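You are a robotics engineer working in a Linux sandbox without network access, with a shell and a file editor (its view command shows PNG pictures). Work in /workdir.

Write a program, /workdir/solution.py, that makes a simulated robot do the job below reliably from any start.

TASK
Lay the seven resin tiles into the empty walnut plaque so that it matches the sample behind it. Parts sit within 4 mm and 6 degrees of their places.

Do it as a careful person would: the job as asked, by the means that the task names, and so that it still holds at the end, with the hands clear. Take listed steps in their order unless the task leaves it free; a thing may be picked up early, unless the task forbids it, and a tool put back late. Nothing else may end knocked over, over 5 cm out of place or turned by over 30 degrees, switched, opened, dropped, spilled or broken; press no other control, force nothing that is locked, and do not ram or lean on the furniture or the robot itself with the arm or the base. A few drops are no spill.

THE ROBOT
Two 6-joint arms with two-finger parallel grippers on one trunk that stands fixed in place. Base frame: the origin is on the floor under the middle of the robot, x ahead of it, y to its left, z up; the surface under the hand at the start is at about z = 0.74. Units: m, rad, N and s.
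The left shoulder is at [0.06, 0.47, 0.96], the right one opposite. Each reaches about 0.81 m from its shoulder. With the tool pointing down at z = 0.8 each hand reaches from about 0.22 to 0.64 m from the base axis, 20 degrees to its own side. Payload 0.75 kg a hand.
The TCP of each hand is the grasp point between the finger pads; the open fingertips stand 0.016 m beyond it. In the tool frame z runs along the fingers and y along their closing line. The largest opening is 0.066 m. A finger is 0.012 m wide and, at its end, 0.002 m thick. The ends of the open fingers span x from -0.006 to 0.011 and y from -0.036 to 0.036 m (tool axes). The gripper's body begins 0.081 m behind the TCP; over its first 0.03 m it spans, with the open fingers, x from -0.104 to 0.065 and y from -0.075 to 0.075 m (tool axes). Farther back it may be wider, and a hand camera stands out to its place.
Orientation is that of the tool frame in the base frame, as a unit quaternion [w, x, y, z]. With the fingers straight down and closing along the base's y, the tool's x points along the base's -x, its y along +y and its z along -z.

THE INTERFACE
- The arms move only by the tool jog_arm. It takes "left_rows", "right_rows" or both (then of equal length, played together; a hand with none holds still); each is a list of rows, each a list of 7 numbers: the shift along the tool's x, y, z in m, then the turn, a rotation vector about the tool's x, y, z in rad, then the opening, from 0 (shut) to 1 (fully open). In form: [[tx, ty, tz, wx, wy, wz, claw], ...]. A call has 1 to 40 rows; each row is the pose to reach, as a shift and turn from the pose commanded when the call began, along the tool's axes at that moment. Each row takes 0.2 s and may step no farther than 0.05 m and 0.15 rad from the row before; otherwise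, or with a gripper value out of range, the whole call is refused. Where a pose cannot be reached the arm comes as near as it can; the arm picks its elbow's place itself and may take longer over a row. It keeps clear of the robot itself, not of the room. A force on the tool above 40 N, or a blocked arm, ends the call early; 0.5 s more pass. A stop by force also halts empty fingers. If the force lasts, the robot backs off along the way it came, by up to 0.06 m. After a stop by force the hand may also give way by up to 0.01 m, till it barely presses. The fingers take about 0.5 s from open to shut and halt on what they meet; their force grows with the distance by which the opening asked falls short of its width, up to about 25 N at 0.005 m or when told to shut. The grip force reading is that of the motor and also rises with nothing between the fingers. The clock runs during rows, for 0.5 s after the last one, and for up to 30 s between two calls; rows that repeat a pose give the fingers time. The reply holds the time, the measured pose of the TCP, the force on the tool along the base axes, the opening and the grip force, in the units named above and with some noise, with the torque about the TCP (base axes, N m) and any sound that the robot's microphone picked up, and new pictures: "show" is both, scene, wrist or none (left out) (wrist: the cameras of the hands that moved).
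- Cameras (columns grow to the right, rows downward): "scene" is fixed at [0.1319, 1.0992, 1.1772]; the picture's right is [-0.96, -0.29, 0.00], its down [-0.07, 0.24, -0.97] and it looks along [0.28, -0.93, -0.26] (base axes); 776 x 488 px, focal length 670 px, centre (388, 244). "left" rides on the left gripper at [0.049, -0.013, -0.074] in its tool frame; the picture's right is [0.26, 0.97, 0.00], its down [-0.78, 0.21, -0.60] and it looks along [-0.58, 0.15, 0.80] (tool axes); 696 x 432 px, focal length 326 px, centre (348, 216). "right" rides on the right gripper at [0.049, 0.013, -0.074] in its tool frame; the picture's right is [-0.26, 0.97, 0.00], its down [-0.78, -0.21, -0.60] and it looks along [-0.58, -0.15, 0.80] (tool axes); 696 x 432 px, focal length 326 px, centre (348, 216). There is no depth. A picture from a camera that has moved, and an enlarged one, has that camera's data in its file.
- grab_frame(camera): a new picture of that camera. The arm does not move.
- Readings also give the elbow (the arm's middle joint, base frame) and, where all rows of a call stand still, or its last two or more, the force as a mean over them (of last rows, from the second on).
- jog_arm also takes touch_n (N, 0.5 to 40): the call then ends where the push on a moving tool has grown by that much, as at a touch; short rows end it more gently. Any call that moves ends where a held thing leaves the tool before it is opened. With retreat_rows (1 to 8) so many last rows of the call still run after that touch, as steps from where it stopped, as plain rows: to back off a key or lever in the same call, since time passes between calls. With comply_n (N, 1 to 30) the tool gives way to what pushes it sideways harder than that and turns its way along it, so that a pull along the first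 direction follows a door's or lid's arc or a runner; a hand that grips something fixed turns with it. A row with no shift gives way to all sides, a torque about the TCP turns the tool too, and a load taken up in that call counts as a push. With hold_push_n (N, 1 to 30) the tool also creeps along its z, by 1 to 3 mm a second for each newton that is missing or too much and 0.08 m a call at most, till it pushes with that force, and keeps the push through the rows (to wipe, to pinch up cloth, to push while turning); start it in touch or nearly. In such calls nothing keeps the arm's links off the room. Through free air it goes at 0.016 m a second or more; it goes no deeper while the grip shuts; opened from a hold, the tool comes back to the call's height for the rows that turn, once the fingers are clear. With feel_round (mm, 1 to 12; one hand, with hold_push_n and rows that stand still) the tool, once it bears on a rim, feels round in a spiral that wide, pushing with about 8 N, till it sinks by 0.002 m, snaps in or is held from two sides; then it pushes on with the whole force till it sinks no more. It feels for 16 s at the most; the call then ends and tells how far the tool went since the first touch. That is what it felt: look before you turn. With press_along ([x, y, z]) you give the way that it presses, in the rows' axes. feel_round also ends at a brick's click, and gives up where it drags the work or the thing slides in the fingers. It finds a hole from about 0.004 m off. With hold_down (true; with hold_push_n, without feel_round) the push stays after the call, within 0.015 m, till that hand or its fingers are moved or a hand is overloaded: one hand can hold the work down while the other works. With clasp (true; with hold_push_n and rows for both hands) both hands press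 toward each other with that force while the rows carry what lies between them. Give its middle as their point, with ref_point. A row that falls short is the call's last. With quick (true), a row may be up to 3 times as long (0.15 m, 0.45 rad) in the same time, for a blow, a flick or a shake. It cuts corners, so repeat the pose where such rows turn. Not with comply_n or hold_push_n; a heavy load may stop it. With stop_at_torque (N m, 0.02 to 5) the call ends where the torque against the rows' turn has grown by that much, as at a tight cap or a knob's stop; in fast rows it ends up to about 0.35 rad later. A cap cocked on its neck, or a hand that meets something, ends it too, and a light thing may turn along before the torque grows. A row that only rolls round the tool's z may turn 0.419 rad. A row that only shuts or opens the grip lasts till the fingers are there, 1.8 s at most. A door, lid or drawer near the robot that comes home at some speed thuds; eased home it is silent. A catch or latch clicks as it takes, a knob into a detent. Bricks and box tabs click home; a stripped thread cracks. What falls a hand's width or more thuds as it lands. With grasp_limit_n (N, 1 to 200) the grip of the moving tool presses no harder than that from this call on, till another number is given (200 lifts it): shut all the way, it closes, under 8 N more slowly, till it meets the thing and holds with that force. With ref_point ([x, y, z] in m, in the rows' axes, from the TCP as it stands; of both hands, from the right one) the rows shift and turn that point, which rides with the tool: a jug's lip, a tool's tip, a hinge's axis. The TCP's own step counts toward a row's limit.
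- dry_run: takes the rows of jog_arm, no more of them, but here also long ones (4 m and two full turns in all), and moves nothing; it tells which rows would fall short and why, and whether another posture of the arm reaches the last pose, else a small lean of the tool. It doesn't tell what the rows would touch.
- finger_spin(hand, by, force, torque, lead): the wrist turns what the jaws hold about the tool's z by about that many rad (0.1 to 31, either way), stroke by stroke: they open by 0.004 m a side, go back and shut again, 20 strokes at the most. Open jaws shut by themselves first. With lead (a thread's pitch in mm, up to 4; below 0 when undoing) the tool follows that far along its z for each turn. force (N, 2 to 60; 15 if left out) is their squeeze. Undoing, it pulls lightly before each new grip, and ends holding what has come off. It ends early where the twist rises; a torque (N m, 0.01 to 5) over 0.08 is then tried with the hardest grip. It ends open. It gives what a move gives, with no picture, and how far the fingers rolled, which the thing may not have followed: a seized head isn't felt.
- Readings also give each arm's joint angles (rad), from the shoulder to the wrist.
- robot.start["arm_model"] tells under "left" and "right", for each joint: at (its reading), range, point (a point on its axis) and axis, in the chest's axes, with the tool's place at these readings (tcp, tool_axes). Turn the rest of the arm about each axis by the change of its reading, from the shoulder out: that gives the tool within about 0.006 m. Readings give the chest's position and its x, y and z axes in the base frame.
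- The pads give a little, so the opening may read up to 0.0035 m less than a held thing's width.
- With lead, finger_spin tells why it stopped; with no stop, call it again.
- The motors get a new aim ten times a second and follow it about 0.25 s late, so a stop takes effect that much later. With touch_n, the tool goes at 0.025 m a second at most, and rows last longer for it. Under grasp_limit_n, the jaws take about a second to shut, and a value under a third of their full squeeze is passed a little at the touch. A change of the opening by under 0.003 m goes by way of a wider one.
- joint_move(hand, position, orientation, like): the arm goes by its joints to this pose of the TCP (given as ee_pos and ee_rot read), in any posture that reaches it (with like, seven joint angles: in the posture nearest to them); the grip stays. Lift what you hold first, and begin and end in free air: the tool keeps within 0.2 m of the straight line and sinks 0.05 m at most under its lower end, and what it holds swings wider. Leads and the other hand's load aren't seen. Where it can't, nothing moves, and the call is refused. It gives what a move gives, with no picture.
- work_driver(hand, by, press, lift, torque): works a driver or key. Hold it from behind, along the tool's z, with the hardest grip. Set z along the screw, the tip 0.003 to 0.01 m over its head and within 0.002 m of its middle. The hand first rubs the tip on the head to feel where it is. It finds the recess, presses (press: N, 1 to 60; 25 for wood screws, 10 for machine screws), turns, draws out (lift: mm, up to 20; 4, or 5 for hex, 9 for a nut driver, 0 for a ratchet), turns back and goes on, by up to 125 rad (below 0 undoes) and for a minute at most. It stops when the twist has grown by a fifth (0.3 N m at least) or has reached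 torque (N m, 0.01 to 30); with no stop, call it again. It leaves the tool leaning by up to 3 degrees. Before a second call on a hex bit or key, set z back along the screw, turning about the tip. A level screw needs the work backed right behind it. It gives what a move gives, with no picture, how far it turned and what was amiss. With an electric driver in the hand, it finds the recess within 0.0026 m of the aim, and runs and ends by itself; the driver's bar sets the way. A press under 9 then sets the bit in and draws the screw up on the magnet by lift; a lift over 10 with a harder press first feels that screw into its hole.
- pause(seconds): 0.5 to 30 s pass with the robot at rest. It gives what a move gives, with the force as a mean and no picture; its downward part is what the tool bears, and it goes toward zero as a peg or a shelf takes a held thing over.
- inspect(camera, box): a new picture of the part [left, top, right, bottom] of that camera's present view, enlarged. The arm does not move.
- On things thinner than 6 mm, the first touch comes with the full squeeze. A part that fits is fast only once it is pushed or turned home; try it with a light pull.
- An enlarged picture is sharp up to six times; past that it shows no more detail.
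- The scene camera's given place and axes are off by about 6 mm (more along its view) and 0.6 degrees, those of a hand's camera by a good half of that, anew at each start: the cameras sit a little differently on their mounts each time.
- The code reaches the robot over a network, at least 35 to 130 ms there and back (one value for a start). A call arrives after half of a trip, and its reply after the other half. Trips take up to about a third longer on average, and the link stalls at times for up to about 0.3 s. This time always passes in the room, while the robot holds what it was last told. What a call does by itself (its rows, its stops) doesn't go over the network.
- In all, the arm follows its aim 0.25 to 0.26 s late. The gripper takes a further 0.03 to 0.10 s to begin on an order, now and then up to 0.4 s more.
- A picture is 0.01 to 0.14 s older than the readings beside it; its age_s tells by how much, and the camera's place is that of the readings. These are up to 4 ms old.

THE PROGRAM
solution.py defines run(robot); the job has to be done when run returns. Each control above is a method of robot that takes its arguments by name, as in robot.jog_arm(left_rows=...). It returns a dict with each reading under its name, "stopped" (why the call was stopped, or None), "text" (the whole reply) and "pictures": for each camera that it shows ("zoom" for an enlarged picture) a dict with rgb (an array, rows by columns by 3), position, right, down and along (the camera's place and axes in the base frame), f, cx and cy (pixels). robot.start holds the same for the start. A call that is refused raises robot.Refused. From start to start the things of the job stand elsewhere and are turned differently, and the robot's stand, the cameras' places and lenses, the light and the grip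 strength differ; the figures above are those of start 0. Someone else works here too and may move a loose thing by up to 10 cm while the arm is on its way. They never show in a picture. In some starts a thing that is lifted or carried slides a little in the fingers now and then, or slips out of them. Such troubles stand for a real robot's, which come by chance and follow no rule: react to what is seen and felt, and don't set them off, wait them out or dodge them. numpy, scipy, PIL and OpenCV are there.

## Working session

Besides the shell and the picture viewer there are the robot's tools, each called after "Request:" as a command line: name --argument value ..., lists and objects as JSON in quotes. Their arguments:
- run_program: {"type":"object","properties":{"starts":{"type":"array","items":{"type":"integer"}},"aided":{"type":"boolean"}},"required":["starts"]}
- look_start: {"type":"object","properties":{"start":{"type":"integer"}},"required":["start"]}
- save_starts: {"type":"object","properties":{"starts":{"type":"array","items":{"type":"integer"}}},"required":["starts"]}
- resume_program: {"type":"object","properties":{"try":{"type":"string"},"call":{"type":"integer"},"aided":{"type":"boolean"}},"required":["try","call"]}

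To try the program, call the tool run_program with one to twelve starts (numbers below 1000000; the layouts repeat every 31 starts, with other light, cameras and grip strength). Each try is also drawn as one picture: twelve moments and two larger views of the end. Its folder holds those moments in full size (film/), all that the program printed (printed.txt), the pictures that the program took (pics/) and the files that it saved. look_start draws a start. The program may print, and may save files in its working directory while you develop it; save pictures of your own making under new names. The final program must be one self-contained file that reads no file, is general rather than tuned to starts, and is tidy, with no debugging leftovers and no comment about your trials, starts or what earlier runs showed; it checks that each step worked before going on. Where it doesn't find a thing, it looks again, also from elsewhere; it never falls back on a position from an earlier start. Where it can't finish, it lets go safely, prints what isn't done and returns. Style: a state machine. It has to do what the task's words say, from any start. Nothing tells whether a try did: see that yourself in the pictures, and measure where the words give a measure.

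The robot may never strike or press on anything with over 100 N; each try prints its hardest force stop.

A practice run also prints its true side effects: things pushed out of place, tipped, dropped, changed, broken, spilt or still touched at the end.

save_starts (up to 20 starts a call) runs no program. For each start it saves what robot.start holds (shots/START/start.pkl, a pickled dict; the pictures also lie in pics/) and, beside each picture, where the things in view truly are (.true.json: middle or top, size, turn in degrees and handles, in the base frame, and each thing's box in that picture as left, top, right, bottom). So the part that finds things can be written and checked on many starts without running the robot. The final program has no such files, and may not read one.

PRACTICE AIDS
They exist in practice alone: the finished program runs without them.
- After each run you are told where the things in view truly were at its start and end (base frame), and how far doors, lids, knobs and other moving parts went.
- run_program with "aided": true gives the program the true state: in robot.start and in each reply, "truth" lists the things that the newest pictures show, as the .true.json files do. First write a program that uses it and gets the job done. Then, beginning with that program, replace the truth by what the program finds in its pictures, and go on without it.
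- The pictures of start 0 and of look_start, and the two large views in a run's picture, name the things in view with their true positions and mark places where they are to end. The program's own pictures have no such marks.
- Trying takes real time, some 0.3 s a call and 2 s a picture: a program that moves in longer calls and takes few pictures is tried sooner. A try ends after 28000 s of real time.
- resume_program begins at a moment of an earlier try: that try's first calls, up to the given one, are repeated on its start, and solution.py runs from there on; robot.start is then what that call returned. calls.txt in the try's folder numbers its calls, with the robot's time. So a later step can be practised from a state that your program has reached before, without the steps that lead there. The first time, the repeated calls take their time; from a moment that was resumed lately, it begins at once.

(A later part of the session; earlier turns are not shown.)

View /tmp/a.png

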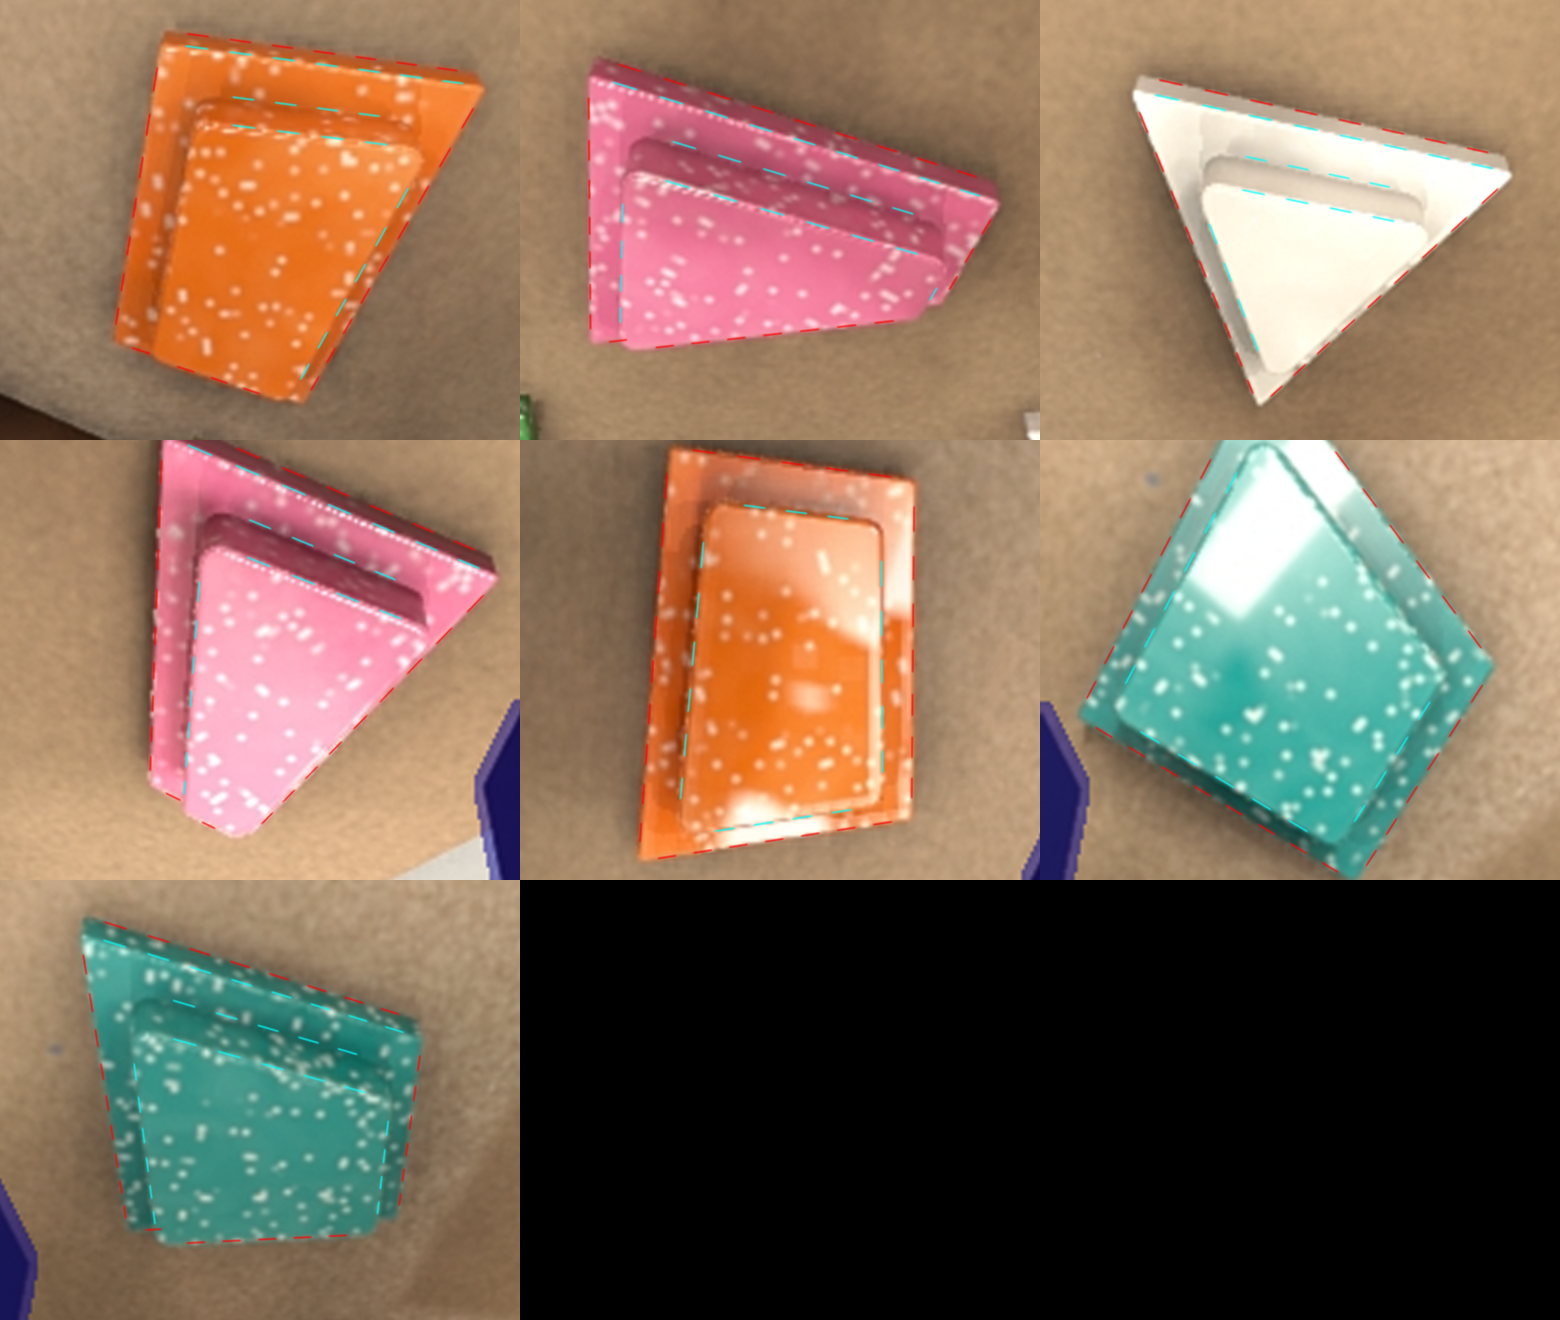

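```bash
cd /workdir && ls && ls src dev && cat src/p1_geometry.py
```

```text
dev
pics
runs
shots
solution.py
src
start0
dev:
ba18.pkl
base.py
c1.py
c2.py
c3.py
c4.py
cal.py
cal18.pkl
cal18b.pkl
f1.py
f2.py
io_.py
lib.py
mont.py
rec.py
t1.pkl
t1.py
t2.py
t3.py
t4.py
t5.py
t6.pkl
t6.py
t7.py
truths.pkl

src:
p1_geometry.py
p2_vision.py
p3_arm.py
"""Lay seven resin tiles into the walnut plaque so that it matches the sample."""
import heapq
import itertools
from dataclasses import dataclass

import cv2
import numpy as np
from scipy.ndimage import gaussian_filter1d
from scipy.spatial.transform import Rotation

MM = 1e-3
DEG = np.pi / 180


# ---------------------------------------------------------------- geometry

def frame(shift=(0, 0, 0), turn=(0, 0, 0)):
    """A 4x4 pose from a shift and a rotation vector."""
    pose = np.eye(4)
    pose[:3, :3] = cv2.Rodrigues(np.array(turn, float))[0]
    pose[:3, 3] = shift
    return pose


def flat(x, y, z, yaw=0.0):
    return frame((x, y, z), (0, 0, yaw))


def nudge(vector):
    return frame(vector[:3], vector[3:])


def as_vector(pose):
    return np.r_[pose[:3, 3], Rotation.from_matrix(pose[:3, :3]).as_rotvec()]


def inverse(pose):
    return np.linalg.inv(pose)


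def moved(pose, points):
    return np.asarray(points) @ pose[:3, :3].T + pose[:3, 3]


def shifted(pose, shift):
    pose = pose.copy()
    pose[..., :3, 3] += shift
    return pose


def raised(pose, height):
    return shifted(pose, (0, 0, height))


def yaw_of(pose):
    return np.arctan2(pose[1, 0] - pose[0, 1], pose[0, 0] + pose[1, 1])


def tilt_of(pose):
    return np.arccos(np.clip(pose[2, 2], -1, 1))


def adjoint(pose):
    """Maps a small motion given in the frame `pose` to the frame that `pose` is given in."""
    out = np.zeros((6, 6))
    out[:3, :3] = out[3:, 3:] = pose[:3, :3]
    out[:3, 3:] = np.cross(pose[:3, 3], pose[:3, :3].T).T
    return out


def spread(across, up, tilt, yaw):
    """Covariance of a pose, from standard deviations in mm and degrees."""
    return np.diag(np.array([across * MM, across * MM, up * MM, tilt * DEG, tilt * DEG, yaw * DEG]) ** 2)


def unit(vectors):
    return vectors / (np.linalg.norm(vectors, axis=-1, keepdims=True) + 1e-12)


def normals(polygon):
    """Outward normals of the sides of a counter-clockwise polygon."""
    return unit((np.roll(polygon, -1, 0) - polygon)[:, ::-1] * (1, -1))


def inset(polygon, distance):
    after = normals(polygon)
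    before = np.roll(after, 1, 0)
    return polygon - distance * (after + before) / (1 + (after * before).sum(1, keepdims=True))


def rounded(polygon, radius):
    after = normals(polygon)
    before = np.roll(after, 1, 0)
    arcs = np.stack([before, unit(before + after), after], 1)
    return (inset(polygon, radius)[:, None] + radius * arcs).reshape(-1, 2)


def rectangle(x0, x1, y0, y1):
    return np.array([(x1, y1), (x0, y1), (x0, y0), (x1, y0)], float)


def at_height(polygon, z):
    return np.c_[polygon, np.full(len(polygon), z)]


def prism(polygon, bottom, top):
    """A convex solid as rows (normal, offset) of its faces."""
    out = normals(polygon)
    return np.vstack([np.c_[at_height(out, 0), (out * polygon).sum(1)], (0, 0, 1, top), (0, 0, -1, -bottom)])


def pieces(start, end, length, trim=0.0):
    """A straight edge, less `trim` at either end, cut into short pieces."""
    full = np.linalg.norm(end - start)
    count = int(round((full - 2 * trim) / length))
    marks = start + unit(end - start) * np.linspace(trim, full - trim, max(count, 0) + 1)[:, None]
    return np.stack([marks[:-1], marks[1:]], 1)


def ring(polygon, z, length, trim):
    corners = at_height(polygon, z)
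    return np.vstack([pieces(a, b, length, trim) for a, b in zip(corners, np.roll(corners, -1, 0))])


# ---------------------------------------------------------------- the parts

@dataclass
class Shape:
    """What a thing looks like, in its own frame."""
    edges: np.ndarray           # short pieces of its straight edges
    solids: list                # convex solids that make it up
    tint: tuple = (0, 0, 0)     # weights on log RGB that rate it above its background


TABLE_Z = 0.74
BOARD_Z = TABLE_Z + 9 * MM
RIM_Z = BOARD_Z + 18 * MM
POCKET_DEPTH = 6.7 * MM
PLAQUE_OUTLINE = rectangle(-82, 82, -110, 110) * MM
POCKET = rectangle(-57, 57, -85, 85) * MM
NAME_PLATE = rectangle(-77.5, -61.5, -45, 45) * MM
PLAQUE = Shape(
    np.vstack([ring(PLAQUE_OUTLINE, 0, 12 * MM, 4 * MM), ring(NAME_PLATE, 1 * MM, 12 * MM, 2 * MM),
               ring(POCKET, 0, 10 * MM, 3 * MM), ring(POCKET, -POCKET_DEPTH, 10 * MM, 3 * MM)]),
    [prism(np.array([PLAQUE_OUTLINE[i - 1], PLAQUE_OUTLINE[i], POCKET[i], POCKET[i - 1]]), -POCKET_DEPTH, 0)
     for i in range(4)])

# A tile is a thin foot with a smaller raised block on it.
FOOT_HEIGHT = 6.0 * MM
TILE_HEIGHT = 18 * MM
BLOCK_INSET = 7.0 * MM
BLOCK_RADIUS = 3 * MM
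HALF_SEAM = 0.5 * MM
# Each tile's corners in the pattern (mm to the right and up) and its tint.
PATTERN_SIZE = np.array([168, 112])
PATTERN = {
    "teal": ([(0, 66), (58, 44), (58, 112), (0, 112)], (-1, 0.9, 0.1)),
    "green": ([(118, 56), (168, 70), (168, 112), (106, 112)], (-0.6, 1, -0.4)),
    "blue": ([(0, 0), (58, 0), (58, 44), (0, 66)], (-0.5, -0.5, 1)),
    "orange": ([(128, 0), (168, 0), (168, 70), (118, 56)], (1, -0.2, -0.8)),
    "purple": ([(58, 88), (118, 56), (106, 112), (58, 112)], (0.1, -1, 0.9)),
    "pink": ([(58, 0), (128, 0), (118, 56), (58, 24)], (0.6, -1, 0.6)),
    "white": ([(58, 24), (118, 56), (58, 88)], (-0.6, 0, 1)),
}


def tile_geometry(name):
    corners, tint = PATTERN[name]
    outline = inset((np.array(corners) - PATTERN_SIZE / 2)[:, ::-1] * (MM, -MM), HALF_SEAM)
    middle = outline.mean(0)
    foot = outline - middle
    block = rounded(inset(foot, BLOCK_INSET), BLOCK_RADIUS)
    shape = Shape(np.vstack([ring(foot, 0, 7 * MM, 2 * MM), ring(foot, FOOT_HEIGHT, 7 * MM, 2 * MM),
                             ring(block, FOOT_HEIGHT, 7 * MM, MM), ring(block, TILE_HEIGHT, 7 * MM, MM)]),
                  [prism(foot, 0, FOOT_HEIGHT), prism(block, FOOT_HEIGHT, TILE_HEIGHT)], tint)
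    return middle, foot, block, shape
```

```bash
cd /workdir && cat src/p2_vision.py
```

```text
# ---------------------------------------------------------------- vision

def finger_shape(gap):
    """The outline of both fingers as their camera sees it, in the fingertips' frame."""
    front, back = np.array([4.9 * MM, gap / 2 - 0.2 * MM, 0]), np.array([-4.9 * MM, gap / 2 - 0.2 * MM, 0])
    outer = front + (0, 2.1 * MM, 0)
    edges = np.vstack([pieces(outer, outer + 30 * MM * FINGER_OUTER, 4 * MM, MM), pieces(front, back, 2 * MM, MM),
                       pieces(back, back + 44 * MM * FINGER_INNER, 5 * MM, MM)])
    return Shape(np.vstack([edges, edges * (1, -1, 1)]), [])


FINGER_OUTER = np.array([0.202, 0.440, -1])
FINGER_INNER = np.array([-0.358, 0.101, -1])
FINGER_HULLS = [np.array(points) * MM for points in (
    [(5, 0, 0), (5, 2, 0), (-5, 0, 0), (17, 28.5, -60), (-36, 8.5, -86), (-36, 45, -86)],
    [(20, 9, -50), (20, 27, -46), (14, 36, -46), (20, 9, -70), (20, 36, -70), (-30, 9, -80), (-30, 50, -60)])]


def cast(origin, rays, solids):
    """Distance along each ray to the first face that it meets, and a number for that face."""
    distance, face = np.full(rays.shape[:-1], np.inf), np.full(rays.shape[:-1], -1)
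    for index, solid in enumerate(solids):
        slope = rays @ solid[:, :3].T + 1e-12
        reach = (solid[:, 3] - solid[:, :3] @ origin) / slope
        entries = np.where(slope < 0, reach, -np.inf)
        enter, leave = entries.max(-1), np.where(slope > 0, reach, np.inf).min(-1)
        hit = (enter < leave) & (leave > 0) & (enter < distance)
        distance[hit], face[hit] = enter[hit], 100 * index + entries.argmax(-1)[hit]
    return distance, face


def contrast(difference):
    """The size of an RGB difference; a change of colour counts more than one of brightness."""
    return np.sqrt(difference.mean(-1) ** 2 + 9 * difference.var(-1))


@dataclass
class Match:
    """A shape laid over a picture."""
    pose: np.ndarray
    information: np.ndarray     # how tightly the picture pins the pose, in the shape's frame
    pieces: int = 0             # edge pieces that should show
    support: float = 0.0        # the share of them that do


class View:
    """One picture of a hand's camera, and the camera's pose."""

    def __init__(self, picture, pose):
        self.rgb, self.pose, self.focal = picture["rgb"], pose, picture["f"]
        self.centre = np.array([picture["cx"], picture["cy"]]) - 0.5
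        self.levels = self.rgb.astype(np.float32)
        self.free = np.zeros(self.rgb.shape[:2], np.uint8)
        self.free[3:-3, 3:-3] = 1

    def mask_fingers(self, tips, gap):
        hidden = np.zeros_like(self.free)
        for hull, side in itertools.product(FINGER_HULLS, (-1, 1)):
            pixels = self.project(moved(tips, (hull + (0, gap / 2, 0)) * (1, side, 1)))
            cv2.fillConvexPoly(hidden, cv2.convexHull(pixels.round().astype(np.int32)), 1)
        self.free[cv2.dilate(hidden, np.ones((7, 7))) > 0] = 0

    def project(self, points):
        local = (points - self.pose[:3, 3]) @ self.pose[:3, :3]
        return self.centre + self.focal * local[..., :2] / np.maximum(local[..., 2:], MM)

    def rays(self, pixels):
        local = np.concatenate([(pixels - self.centre) / self.focal, np.ones_like(pixels[..., :1])], -1)
        return unit(local) @ self.pose[:3, :3].T

    def is_free(self, pixels):
        spots = np.clip(pixels.round(), 0, np.array(self.free.shape[::-1]) - 1).astype(int)
        return self.free[spots[..., 1], spots[..., 0]] > 0

    def colours(self, pixels):
        spots = pixels.astype(np.float32).reshape(len(pixels), -1, 2)
        levels = cv2.remap(self.levels, spots, None, cv2.INTER_LINEAR, borderMode=cv2.BORDER_REPLICATE)
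        return levels.reshape(*pixels.shape[:-1], 3)

    def meet(self, pixels, shape, pose):
        back = inverse(pose)
        return cast(moved(back, self.pose[:3, 3]), self.rays(pixels) @ pose[:3, :3], shape.solids)

    def visible_edges(self, shape, pose, others):
        """The edge pieces that should show, each with the side (+1, -1, 0: none) on which the shape ends."""
        points = moved(pose, shape.edges)
        ends = self.project(points)
        across = unit((ends[:, 1] - ends[:, 0])[:, ::-1] * (1, -1))
        around = ends[:, :, None] + np.array([-3, 3])[:, None] * across[:, None, None]
        beside = ends.mean(1)[:, None] + np.array([-2.5, -0.2, 0.2, 2.5])[:, None] * across[:, None]
        depth = np.linalg.norm(points - self.pose[:3, 3], axis=2)
        keep = self.is_free(around).all((1, 2))
        distance, face = self.meet(beside, shape, pose)
        side = (face[:, 2] < 0).astype(int) - (face[:, 1] < 0)
        keep &= distance[:, 1:3].min(1) > depth.mean(1) - 2 * MM
        clear = face[:, [0, 3]] == face[:, [1, 2]]
        if any(shape.tint):
            clear |= side[:, None] == (1, -1)
        keep &= clear.all(1)
        for other, other_pose in others:
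            keep[keep] = (self.meet(around[keep], other, other_pose)[0] > depth[keep, :, None] - 2 * MM).all((1, 2))
        return np.flatnonzero(keep), side[keep]

    def edge_candidates(self, edges, side, tint, pose, radius):
        """The strongest steps in colour across each edge piece: their offsets in pixels, and strengths."""
        ends = self.project(moved(pose, edges))
        across = unit((ends[:, 1] - ends[:, 0])[:, ::-1] * (1, -1))
        offsets = np.arange(-2 * radius - 4, 2 * radius + 5) / 2
        along = ends[:, :1] + np.linspace(0, 1, 7)[:, None] * (ends[:, 1:] - ends[:, :1])
        pixels = along[:, None] + offsets[:, None, None] * across[:, None, None]
        profile = np.sort(self.colours(pixels), axis=2)[:, :, 1:5].mean(2)
        level = gaussian_filter1d(profile, 6, axis=1, mode="nearest")
        slope = 2 * gaussian_filter1d(profile, 1.4, axis=1, order=1, mode="nearest")
        size = contrast(slope)
        relative = slope / (level + 25)
        step = contrast(relative)
        strength = step ** 2 / (step ** 2 + 0.025 ** 2)
        if any(tint):
            fall = -side[:, None] * (relative @ tint)
            strength *= np.where(side[:, None] == 0, 0.6, 0.35 + 0.65 * np.clip(fall / 0.03, 0, 1))
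        before, here, after = size[:, :-2], size[:, 1:-1], size[:, 2:]
        peak = (here > before) & (here >= after) & self.is_free(pixels[:, 1:-1, 3])
        places = offsets[1:-1] + 0.25 * peak * (after - before) / np.maximum(2 * here - before - after, 1e-6)
        strength = strength[:, 1:-1] * peak
        best = np.argsort(-strength, axis=1)[:, :3 + radius // 6]
        return np.take_along_axis(places, best, 1), np.take_along_axis(strength, best, 1)

    def edge_motion(self, edges, pose):
        """Pixels that each edge piece moves across itself for a small motion of its shape."""
        ends = self.project(moved(pose, edges))
        across = unit((ends[:, 1] - ends[:, 0])[:, ::-1] * (1, -1))
        middle = moved(pose, edges.mean(1))
        pull = np.stack([((self.project(middle + 1e-5 * axis) - self.project(middle)) * across).sum(1) / 1e-5
                         for axis in pose[:3, :3].T], 1)
        return np.c_[pull, np.cross(edges.mean(1), pull)]

    def match(self, shape, guess, covariance, others=(), rounds=3, starts=48):
        """Find the pose near `guess` at which the shape's edges lie on edges of the picture."""
        pose, stiffness = guess, inverse(covariance)
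        scatter = np.random.default_rng(0).normal(size=(starts, 6)) @ np.linalg.cholesky(covariance).T
        scatter[0] = 0
        for widest in (40, 8, 4)[:rounds]:
            seen, side = self.visible_edges(shape, pose, others)
            if len(seen) < 6:
                return Match(guess, np.zeros((6, 6)), len(seen))
            motion = self.edge_motion(shape.edges[seen], pose)
            doubt = np.sqrt(((motion @ covariance) * motion).sum(1)).mean()
            radius = int(np.clip(3 * doubt + 2, 4, widest))
            places, strength = self.edge_candidates(shape.edges[seen], side, shape.tint, pose, radius)
            noise = 0.6 + 0.15 * MM * np.linalg.norm(motion[:, :3], axis=1)
            so_far = as_vector(inverse(guess) @ pose)
            trials = scatter * min(1.2, radius / (2.5 * doubt))
            for blur in np.geomspace(max(radius / 4, 1.2), 1, 7):
                miss = (places - (trials @ motion.T)[:, :, None]) / (blur * noise[:, None])
                vote = strength * np.exp(-0.5 * miss ** 2)
                vote /= (vote.sum(2, keepdims=True) + 0.2) * blur * noise[:, None] ** 2
                information = (motion.T * vote.sum(2)[:, None]) @ motion
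                drive = (vote * places).sum(2) @ motion - stiffness @ so_far
                trials = np.linalg.solve(information + stiffness, drive[:, :, None])[:, :, 0]
            miss = (places - (trials @ motion.T)[:, :, None]) / noise[:, None]
            score = (strength * np.exp(-0.5 * miss ** 2)).max(2).sum(1)
            best = np.argmax(score - 0.3 * (((trials + so_far) @ stiffness) * (trials + so_far)).sum(1))
            pose = pose @ nudge(trials[best])
        full = np.where(side == 0, 0.6, 1).sum() if any(shape.tint) else len(seen)
        return Match(pose, information[best], len(seen), score[best] / full)
```

```bash
cd /workdir && cat src/p3_arm.py; cat dev/rec.py dev/io_.py dev/lib.py dev/t7.py
```

```text
# ---------------------------------------------------------------- the arms

JOINT_AXES = np.eye(3)[[2, 1, 1, 2, 1, 2]]
LINKS = np.array([(0, 0, 0), (0.05955, 0, 0.3), (0, 0, 0.3), (0, 0, 0), (0, 0, 0), (0, 0, 0.1998)])
JOINT_LOW = np.array([-3.0, -1.75, 0.1, -3.0, 0.2, -3.0])
JOINT_HIGH = np.array([3.0, 1.21, 3.05, 3.0, 2.17, 3.0])
REACH = 0.601                   # shoulder to wrist
MASSES = ((1, 0.8, (0.02, 0, 0.2)), (2, 0.75, (0, 0, 0.19)), (5, 0.9, (-0.005, 0, 0.09)))   # link, kg, centre
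DROOP = np.array([0, 2.8, 2.0, 14, 8, 0]) * 1e-3            # rad that a joint gives per N m of weight
STICTION = np.array([4.5, 14.5, 9, 2, 2, 5.5]) * 1e-3       # rad by which a joint trails its command
TIPS = frame((3 * MM, 0, 16 * MM))                          # the middle between the fingertips, from the TCP
FULL_GAP = 66 * MM


class Interrupted(Exception):
    """The robot ended a move early."""


def pointing(position, heading, lean):
    """A fingertip pose: the camera's side faces `heading`, and the hand leans back from it by `lean`."""
    return flat(*position, heading + np.pi) @ frame(turn=(0, np.pi + lean, 0))


def heading_of(tips):
    return np.arctan2(tips[0, 1], -tips[1, 1])


class Arm:
    """One arm: its kinematics, the errors of its readings, and moves that allow for droop and friction."""

    # Joint offsets, bending under load, the stand's pose, the hand's pose.
    ERROR_SPREAD = np.array([15, 15, 15, 40, 30, 35, 0, 0.7, 1.5, 5, 5, 0,
                             3, 3, 3, 4, 4, 3, 0.6, 0.6, 0.6, 4, 4, 4]) * 1e-3

    def __init__(self, robot, side):
        self.robot, self.side = robot, side
        self.sign = 1 if side == "left" else -1
        self.shoulder = np.array([0.06, 0.47 * self.sign, 0.96])
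        self.errors = np.zeros(len(self.ERROR_SPREAD))
        self.doubt = np.diag(self.ERROR_SPREAD ** 2)
        self.bias, self.stiction = np.zeros(6), STICTION.copy()
        self.opening = FULL_GAP
        self.read(robot.start)
        self.command = self.tcp
        picture = robot.start["pictures"][side]
        axes = Rotation.from_matrix(np.transpose([picture["right"], picture["down"], picture["along"]]))
        self.mount = inverse(self.tcp @ TIPS) @ frame(picture["position"], axes.as_rotvec())

    def links(self, joints):
        """The frame of each link, and the TCP's."""
        poses, pose = [], frame(self.shoulder)
        for axis, angle, link in zip(JOINT_AXES, joints, LINKS):
            poses.append(pose @ frame(turn=axis * angle))
            pose = shifted(poses[-1], poses[-1][:3, :3] @ link)
        return np.array(poses), pose

    def jacobian(self, joints, point):
        poses = self.links(joints)[0]
        axes = np.einsum("jab,jb->ja", poses[:, :3, :3], JOINT_AXES)
        return np.c_[np.cross(axes, point - poses[:, :3, 3]), axes].T

    def loads(self, joints):
        """The torque that the arm's weight puts on each joint."""
        poses = self.links(joints)[0]
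        return sum(-9.81 * mass * self.jacobian(joints, moved(poses[link], centre))[2] * (np.arange(6) <= link)
                   for link, mass, centre in MASSES)

    def solve(self, tcp):
        """Joint angles for a TCP pose, drawn in to what the arm reaches, and the reach that it asks for."""
        wrist = tcp[:3, 3] - tcp[:3, :3] @ LINKS[5] - self.shoulder
        upper, fore, crook = np.linalg.norm(LINKS[1]), LINKS[2, 2], np.arctan2(LINKS[1, 0], LINKS[1, 2])
        reach = np.linalg.norm(wrist)
        span = min(reach, REACH)
        bend = np.arccos((span ** 2 - upper ** 2 - fore ** 2) / (2 * upper * fore))
        waist = np.arctan2(wrist[1], wrist[0])
        lift = np.arccos(wrist[2] / span) - np.arctan2(fore * np.sin(bend), upper + fore * np.cos(bend))
        rest = (flat(0, 0, 0, waist) @ frame(turn=(0, lift + bend, 0))).T @ tcp
        return np.array([waist, lift - crook, bend + crook, np.arctan2(rest[1, 2], rest[0, 2]),
                         tilt_of(rest), np.arctan2(rest[2, 1], -rest[2, 0])]), reach

    def tips_at(self, joints):
        """Where the fingertips truly are at these joint readings."""
        offset, bending, stand, hand = self.errors.reshape(4, 6)
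        return nudge(stand) @ self.links(joints + offset + bending * self.loads(joints))[1] @ TIPS @ nudge(hand)

    def joints_for(self, tips):
        """The joint readings at which the fingertips truly have this pose."""
        offset, bending, stand, hand = self.errors.reshape(4, 6)
        joints = self.solve(inverse(nudge(stand)) @ tips @ inverse(TIPS @ nudge(hand)))[0]
        return joints - offset - bending * self.loads(joints)

    def view(self):
        """What the hand's camera sees now."""
        if self.picture is None:
            self.send([self.command], look=True)
        view = View(self.picture, self.tips @ self.mount)
        view.mask_fingers(self.tips, self.gap)
        return view

    def find_fingers(self):
        """Measure where the camera sits, from the fingertips in its picture."""
        match = View(self.picture, self.mount).match(finger_shape(self.gap), np.eye(4), spread(4, 4, 0.3, 0.3),
                                                     starts=300)
        if match.support > 0.85:
            self.mount = inverse(match.pose) @ self.mount
        return match.support > 0.85

    def anchor(self, plaque):
        """Take the plaque's pose as exact from now on, and the stand's as that much less certain."""
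        self.doubt[12:18, 12:18] += adjoint(plaque) @ spread(12, 0, 0, 2.5) @ adjoint(plaque).T

    def calibrate(self, view, shape, pose, others=(), slack=spread(0.25, 0.25, 0.12, 0.1)):
        """Update the errors, and the view's pose, from a thing of known pose (a Kalman filter's step)."""
        turns = self.jacobian(self.joints, np.zeros(3))
        effect = -adjoint(inverse(pose)) @ np.c_[turns, turns * self.loads(self.joints), np.eye(6), adjoint(self.tips)]
        self.doubt += np.diag((0.01 * self.ERROR_SPREAD) ** 2)
        expected = effect @ self.doubt @ effect.T + slack
        match = view.match(shape, pose, expected, others, starts=100)
        if match.support < 0.65 or match.pieces < (12 if np.trace(expected[:3, :3]) < (2 * MM) ** 2 else 50):
            return False
        gain = self.doubt @ effect.T @ inverse(expected)
        self.errors += gain @ as_vector(inverse(pose) @ match.pose)
        self.doubt -= gain @ (expected - inverse(inverse(expected) + match.information / 2)) @ gain.T
        view.pose = pose @ inverse(match.pose) @ view.pose
        return True

    @property
    def tips(self):
        return self.tips_at(self.joints)

    def read(self, reply):
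        """Take in a reply; the TCP's reading refines the coarser joint angles."""
        self.gap = reply[f"{self.side}_finger_gap"]
        self.picture = reply.get("pictures", {}).get(self.side)
        turn = Rotation.from_quat(np.roll(reply[f"{self.side}_ee_rot"], -1)).as_rotvec()
        self.tcp = frame(reply[f"{self.side}_ee_pos"], turn)
        joints = np.delete(reply[f"{self.side}_joint angles"], 2) * np.where(JOINT_AXES[:, 2], -self.sign, 1)
        tcp = self.links(joints)[1]
        weights = np.array([3, 3, 3, 0.7, 0.7, 0.7])
        miss = np.r_[self.tcp[:3, 3] - tcp[:3, 3], as_vector(self.tcp @ inverse(tcp))[3:]] * weights
        slope = self.jacobian(joints, tcp[:3, 3]) * weights[:, None]
        self.joints = joints + np.linalg.solve(slope.T @ slope + np.eye(6), slope.T @ miss)

    def reset(self, tips):
        """Go to a pose by the joints, which also makes the robot's commanded pose known."""
        tcp = tips @ inverse(TIPS)
        joints = self.solve(tcp)[0]
        self.command = self.links(joints)[1]
        self.bias[:] = 0
        self.read(self.robot.joint_move(
            hand=self.side, position=self.command[:3, 3].tolist(),
            orientation=np.roll(Rotation.from_matrix(self.command[:3, :3]).as_quat(), 1).tolist(),
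            like=np.insert(joints * np.where(JOINT_AXES[:, 2], -self.sign, 1), 2, 0).tolist()))

    def line(self, start, end, step):
        """Poses along a straight line, turning about the vertical the way that the wrist allows."""
        change = self.joints_for(end) - self.joints_for(start)
        swing = heading_of(end) - heading_of(start)
        swing += 2 * np.pi * np.round((change[0] - change[5] - swing) / (2 * np.pi))
        rest = as_vector(inverse(start) @ flat(0, 0, 0, -swing) @ end)[3:]
        way = end[:3, 3] - start[:3, 3]
        count = int(max(np.linalg.norm(way) / step, np.hypot(swing, np.linalg.norm(rest)) / 0.11)) + 1
        poses = []
        for part in np.arange(1, count + 1) / count:
            poses.append(flat(0, 0, 0, part * swing) @ start @ frame(turn=part * rest))
            poses[-1][:3, 3] = start[:3, 3] + part * way
        return poses

    def move(self, *goals, step=30 * MM, look=False):
        """Take the fingertips through these poses, leading each joint by what droop and friction cost it."""
        poses = [pose for a, b in zip((self.tips, *goals), goals) for pose in self.line(a, b, step)]
        path = np.array([self.joints] + [self.joints_for(pose) for pose in poses])
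        drag = np.clip(np.diff(path, axis=0) / 5e-4, -1, 1)
        aims = [joints - self.bias - DROOP * self.loads(joints) + STICTION * way
                for joints, way in zip(path, [drag[0], *drag])]
        aims = [self.solve(self.links(np.clip(aim, JOINT_LOW, JOINT_HIGH))[1])[0] for aim in aims]
        self.send([self.links(aim)[1] for aim in aims + aims[-1:]], look)
        self.bias = np.clip(self.bias + self.joints - path[-1], -0.03, 0.03)

    def settle(self, goal, across=0.6 * MM, up=1.2 * MM, tries=5):
        """Repeat a move till the readings agree with it."""
        for _ in range(tries):
            miss = self.tips[:3, 3] - goal[:3, 3]
            turn = np.linalg.norm(as_vector(inverse(goal) @ self.tips)[3:])
            if np.hypot(*miss[:2]) < across and abs(miss[2]) < up and turn < 20 * across:
                return True
            self.move(goal, step=10 * MM)
        return False

    def grip(self, opening, look=False):
        self.opening = np.clip(opening, 0, FULL_GAP)
        self.send([self.command] * 2, look)

    def send(self, commands, look):
        """Play TCP poses as rows, with no step too long for a row."""
        queue, last = [], self.command
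        for command in commands:
            change = as_vector(inverse(last) @ command)
            count = int(max(np.linalg.norm(change[:3]) / 0.048, np.linalg.norm(change[3:]) / 0.125)) + 1
            queue += [last @ nudge(change * part / count) for part in range(1, count + 1)]
            last = command
        while queue:
            batch, queue = queue[:16], queue[16:]
            rows = [[*as_vector(inverse(self.command) @ pose).tolist(), float(self.opening / FULL_GAP)]
                    for pose in batch]
            reply = self.robot.jog_arm(**{f"{self.side}_rows": rows}, show="wrist" if look and not queue else "none")
            self.command = batch[-1]
            self.read(reply)
            if reply["stopped"]:
                raise Interrupted(reply["stopped"])


import pickle as _pickle


class _Recorder:
    def __init__(self, robot):
        self._robot, self.start, self.Refused, self.log = robot, robot.start, robot.Refused, []
        self._keep('start', {}, robot.start)

    def _keep(self, name, args, reply):
        d = {k: v for k, v in reply.items() if k != 'pictures'}
        d['pictures'] = {c: {k: v for k, v in p.items() if k != 'rgb'} for c, p in reply.get('pictures', {}).items()}
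        d['call'], d['args'] = name, args
        self.log.append(d)

    def __getattr__(self, name):
        def call(**args):
            try:
                reply = getattr(self._robot, name)(**args)
            except self.Refused as e:
                self._keep(name, args, {'refused': str(e)})
                raise
            self._keep(name, args, reply)
            return reply
        return call


_run = run


def run(robot):
    rec = _Recorder(robot)
    global _REC
    _REC = rec
    import contextlib, traceback
    try:
        with open('out.txt', 'w') as f, contextlib.redirect_stdout(f):
            _run(rec)
    finally:
        print(''.join(l for l in open('out.txt') if not l.startswith('#'))[-700:])
        _pickle.dump(rec.log, open('rec.pkl', 'wb'))
import pickle,cv2,glob,numpy as np,os
class Pic(dict):
    def __missing__(s,k):
        if k=='rgb': return np.ascontiguousarray(cv2.imread(s['file'])[...,::-1])
        raise KeyError(k)
def rec(run):
    run=run if run.startswith('/') else '/workdir/runs/'+run
    L=pickle.load(open(run+'/rec.pkl','rb'))
    F={c:iter(sorted(glob.glob(f'{run}/pics/*_{c}.png'),key=lambda f:int(os.path.basename(f).split('_')[0]))) for c in ('left','right','scene','zoom')}
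    for i,d in enumerate(L):
        d['i']=i
        for c in list(d['pictures']): d['pictures'][c]=Pic(d['pictures'][c],file=next(F[c],None))
    return L
def mont(ims,out='/tmp/a.png',n=2):
    ims=list(ims)
    while len(ims)%n: ims.append(ims[0]*0)
    cv2.imwrite(out,np.vstack([np.hstack(ims[i:i+n]) for i in range(0,len(ims),n)])[...,::-1])
import os
os.environ['OMP_NUM_THREADS']=os.environ['OPENBLAS_NUM_THREADS']='1'
if os.path.exists('/tmp/a.png'): os.remove('/tmp/a.png')
import glob as _g
for _f in sorted(_g.glob('/workdir/src/p*.py')): exec(compile(open(_f).read(),_f,'exec'))
from io_ import *
np.set_printoptions(linewidth=200,suppress=True,precision=2)
def draw(v,items,k=2,img=None,others=()):
    im=cv2.resize(np.where(v.free[...,None]>0,v.rgb,v.rgb//2+np.uint8([0,0,70])),None,fx=k,fy=k,interpolation=cv2.INTER_CUBIC) if img is None else img
    for j,(sh,po) in enumerate(items):
        seen,side=v.visible_edges(sh,po,[o for i,o in enumerate(items) if i!=j]+list(others))
        for e,s in zip(v.project(moved(po,sh.edges[seen])),side):
            e=e.mean(0)+(e-e.mean(0))*.5
            a,b=np.round(((e+.5)*k-.5)*16).astype(int); cv2.line(im,tuple(a),tuple(b),(255,0,0) if s else (0,255,255),1,cv2.LINE_AA,4)
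    return im
from lib import *
import lib
TR=pickle.load(open('truths.pkl','rb'));V=pickle.load(open('t6.pkl','rb'))
def true_pose(s,k):
    t=TR[s][k+' inlay tile'];foot=tile_geometry(k)[1]
    return flat(*t['centre'][:2],t['foot_top_z'][0],(t['yaw']+90)*DEG)@flat(*-(foot.max(0)+foot.min(0))/2,0)
def mkview(x):
    v=View(x[2],x[3]);v.mask_fingers(x[4],x[5]);return v
if __name__=='__main__':
  names=['FOOT_HEIGHT','TILE_HEIGHT','BLOCK_INSET','HALF_SEAM'];ims=[]
  for it in range(3):
    H=np.zeros((4,4));b=np.zeros(4);ST={};PO={}
    for s in V:
        for x in V[s]:
            v=None
            for k in PATTERN:
                P=true_pose(s,k)
                if np.linalg.norm(P[:3,3]-x[3][:3,3])>.24: continue
                v=v or mkview(x);sh=tile_geometry(k)[3]
                m=v.match(sh,P,spread(1.5,1.5,.3,2))
                if m.pieces<45 or m.support<.5: continue
                PO.setdefault(k,[]).append(np.r_[as_vector(inverse(P)@m.pose)*1e3,m.support,x[6]])
                seen,side=v.visible_edges(sh,m.pose,());pl,st=v.edge_candidates(sh.edges[seen],side,sh.tint,m.pose,3)
                e=pl[:,0];w=st[:,0]/(1+(e/.7)**2);J=v.edge_motion(sh.edges[seen],m.pose)
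                E=sh.edges[seen];z=E[:,0,2];o=at_height(unit(E[:,1,:2]-E[:,0,:2])[:,::-1]*(1,-1),0)
                blk=(E.mean(1)@sh.solids[0][:-2,:3].T-sh.solids[0][:-2,3]).max(1)<-.002
                up=J[:,2];out=(J[:,:3]*o).sum(1)
                G=np.c_[up*(abs(z-.006)<.003),up*(z>.012),-out*blk,-out,J]
                A=G.T@(G*w[:,None]);A[4:,4:]+=inverse(spread(3,3,.2,3));g=G.T@(w*e);g[4:]-=inverse(spread(3,3,.2,3))@as_vector(inverse(P)@m.pose)
                K=A[:4,4:]@inverse(A[4:,4:]);H+=A[:4,:4]-K@A[4:,:4];b+=g[:4]-K@g[4:]
                for zz,bb,ss,ee,oo,s_ in zip(z,blk,side,e,out,st[:,0]):
                    ST.setdefault((round(zz*1e3),int(bb),int(ss!=0)),[]).append((ee*np.sign(oo),s_))
                if it==2 and x[0]==k and s==5:
                    c=(v.project(m.pose[:3,3])*3).astype(int);im=draw(v,[(sh,m.pose)],3);ims.append(cv2.getRectSubPix(im,(520,440),(int(c[0]),int(c[1]))))
    d=np.r_[np.linalg.solve(H[:3,:3],b[:3]),0]
    for n,dd in zip(names,d): setattr(lib,n,getattr(lib,n)+dd*1.3)
    print([round(getattr(lib,n)*1e3,2) for n in names])
  for k in sorted(ST): a=np.array(ST[k]);print(k,len(a),np.percentile(a[:,0],[10,25,50,75,90]),np.median(a[:,1]))
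  for k in PO: a=np.array(PO[k]);print(k,len(a),np.median(a,0),a.std(0))
  mont(ims[::2][:9],n=3)
```

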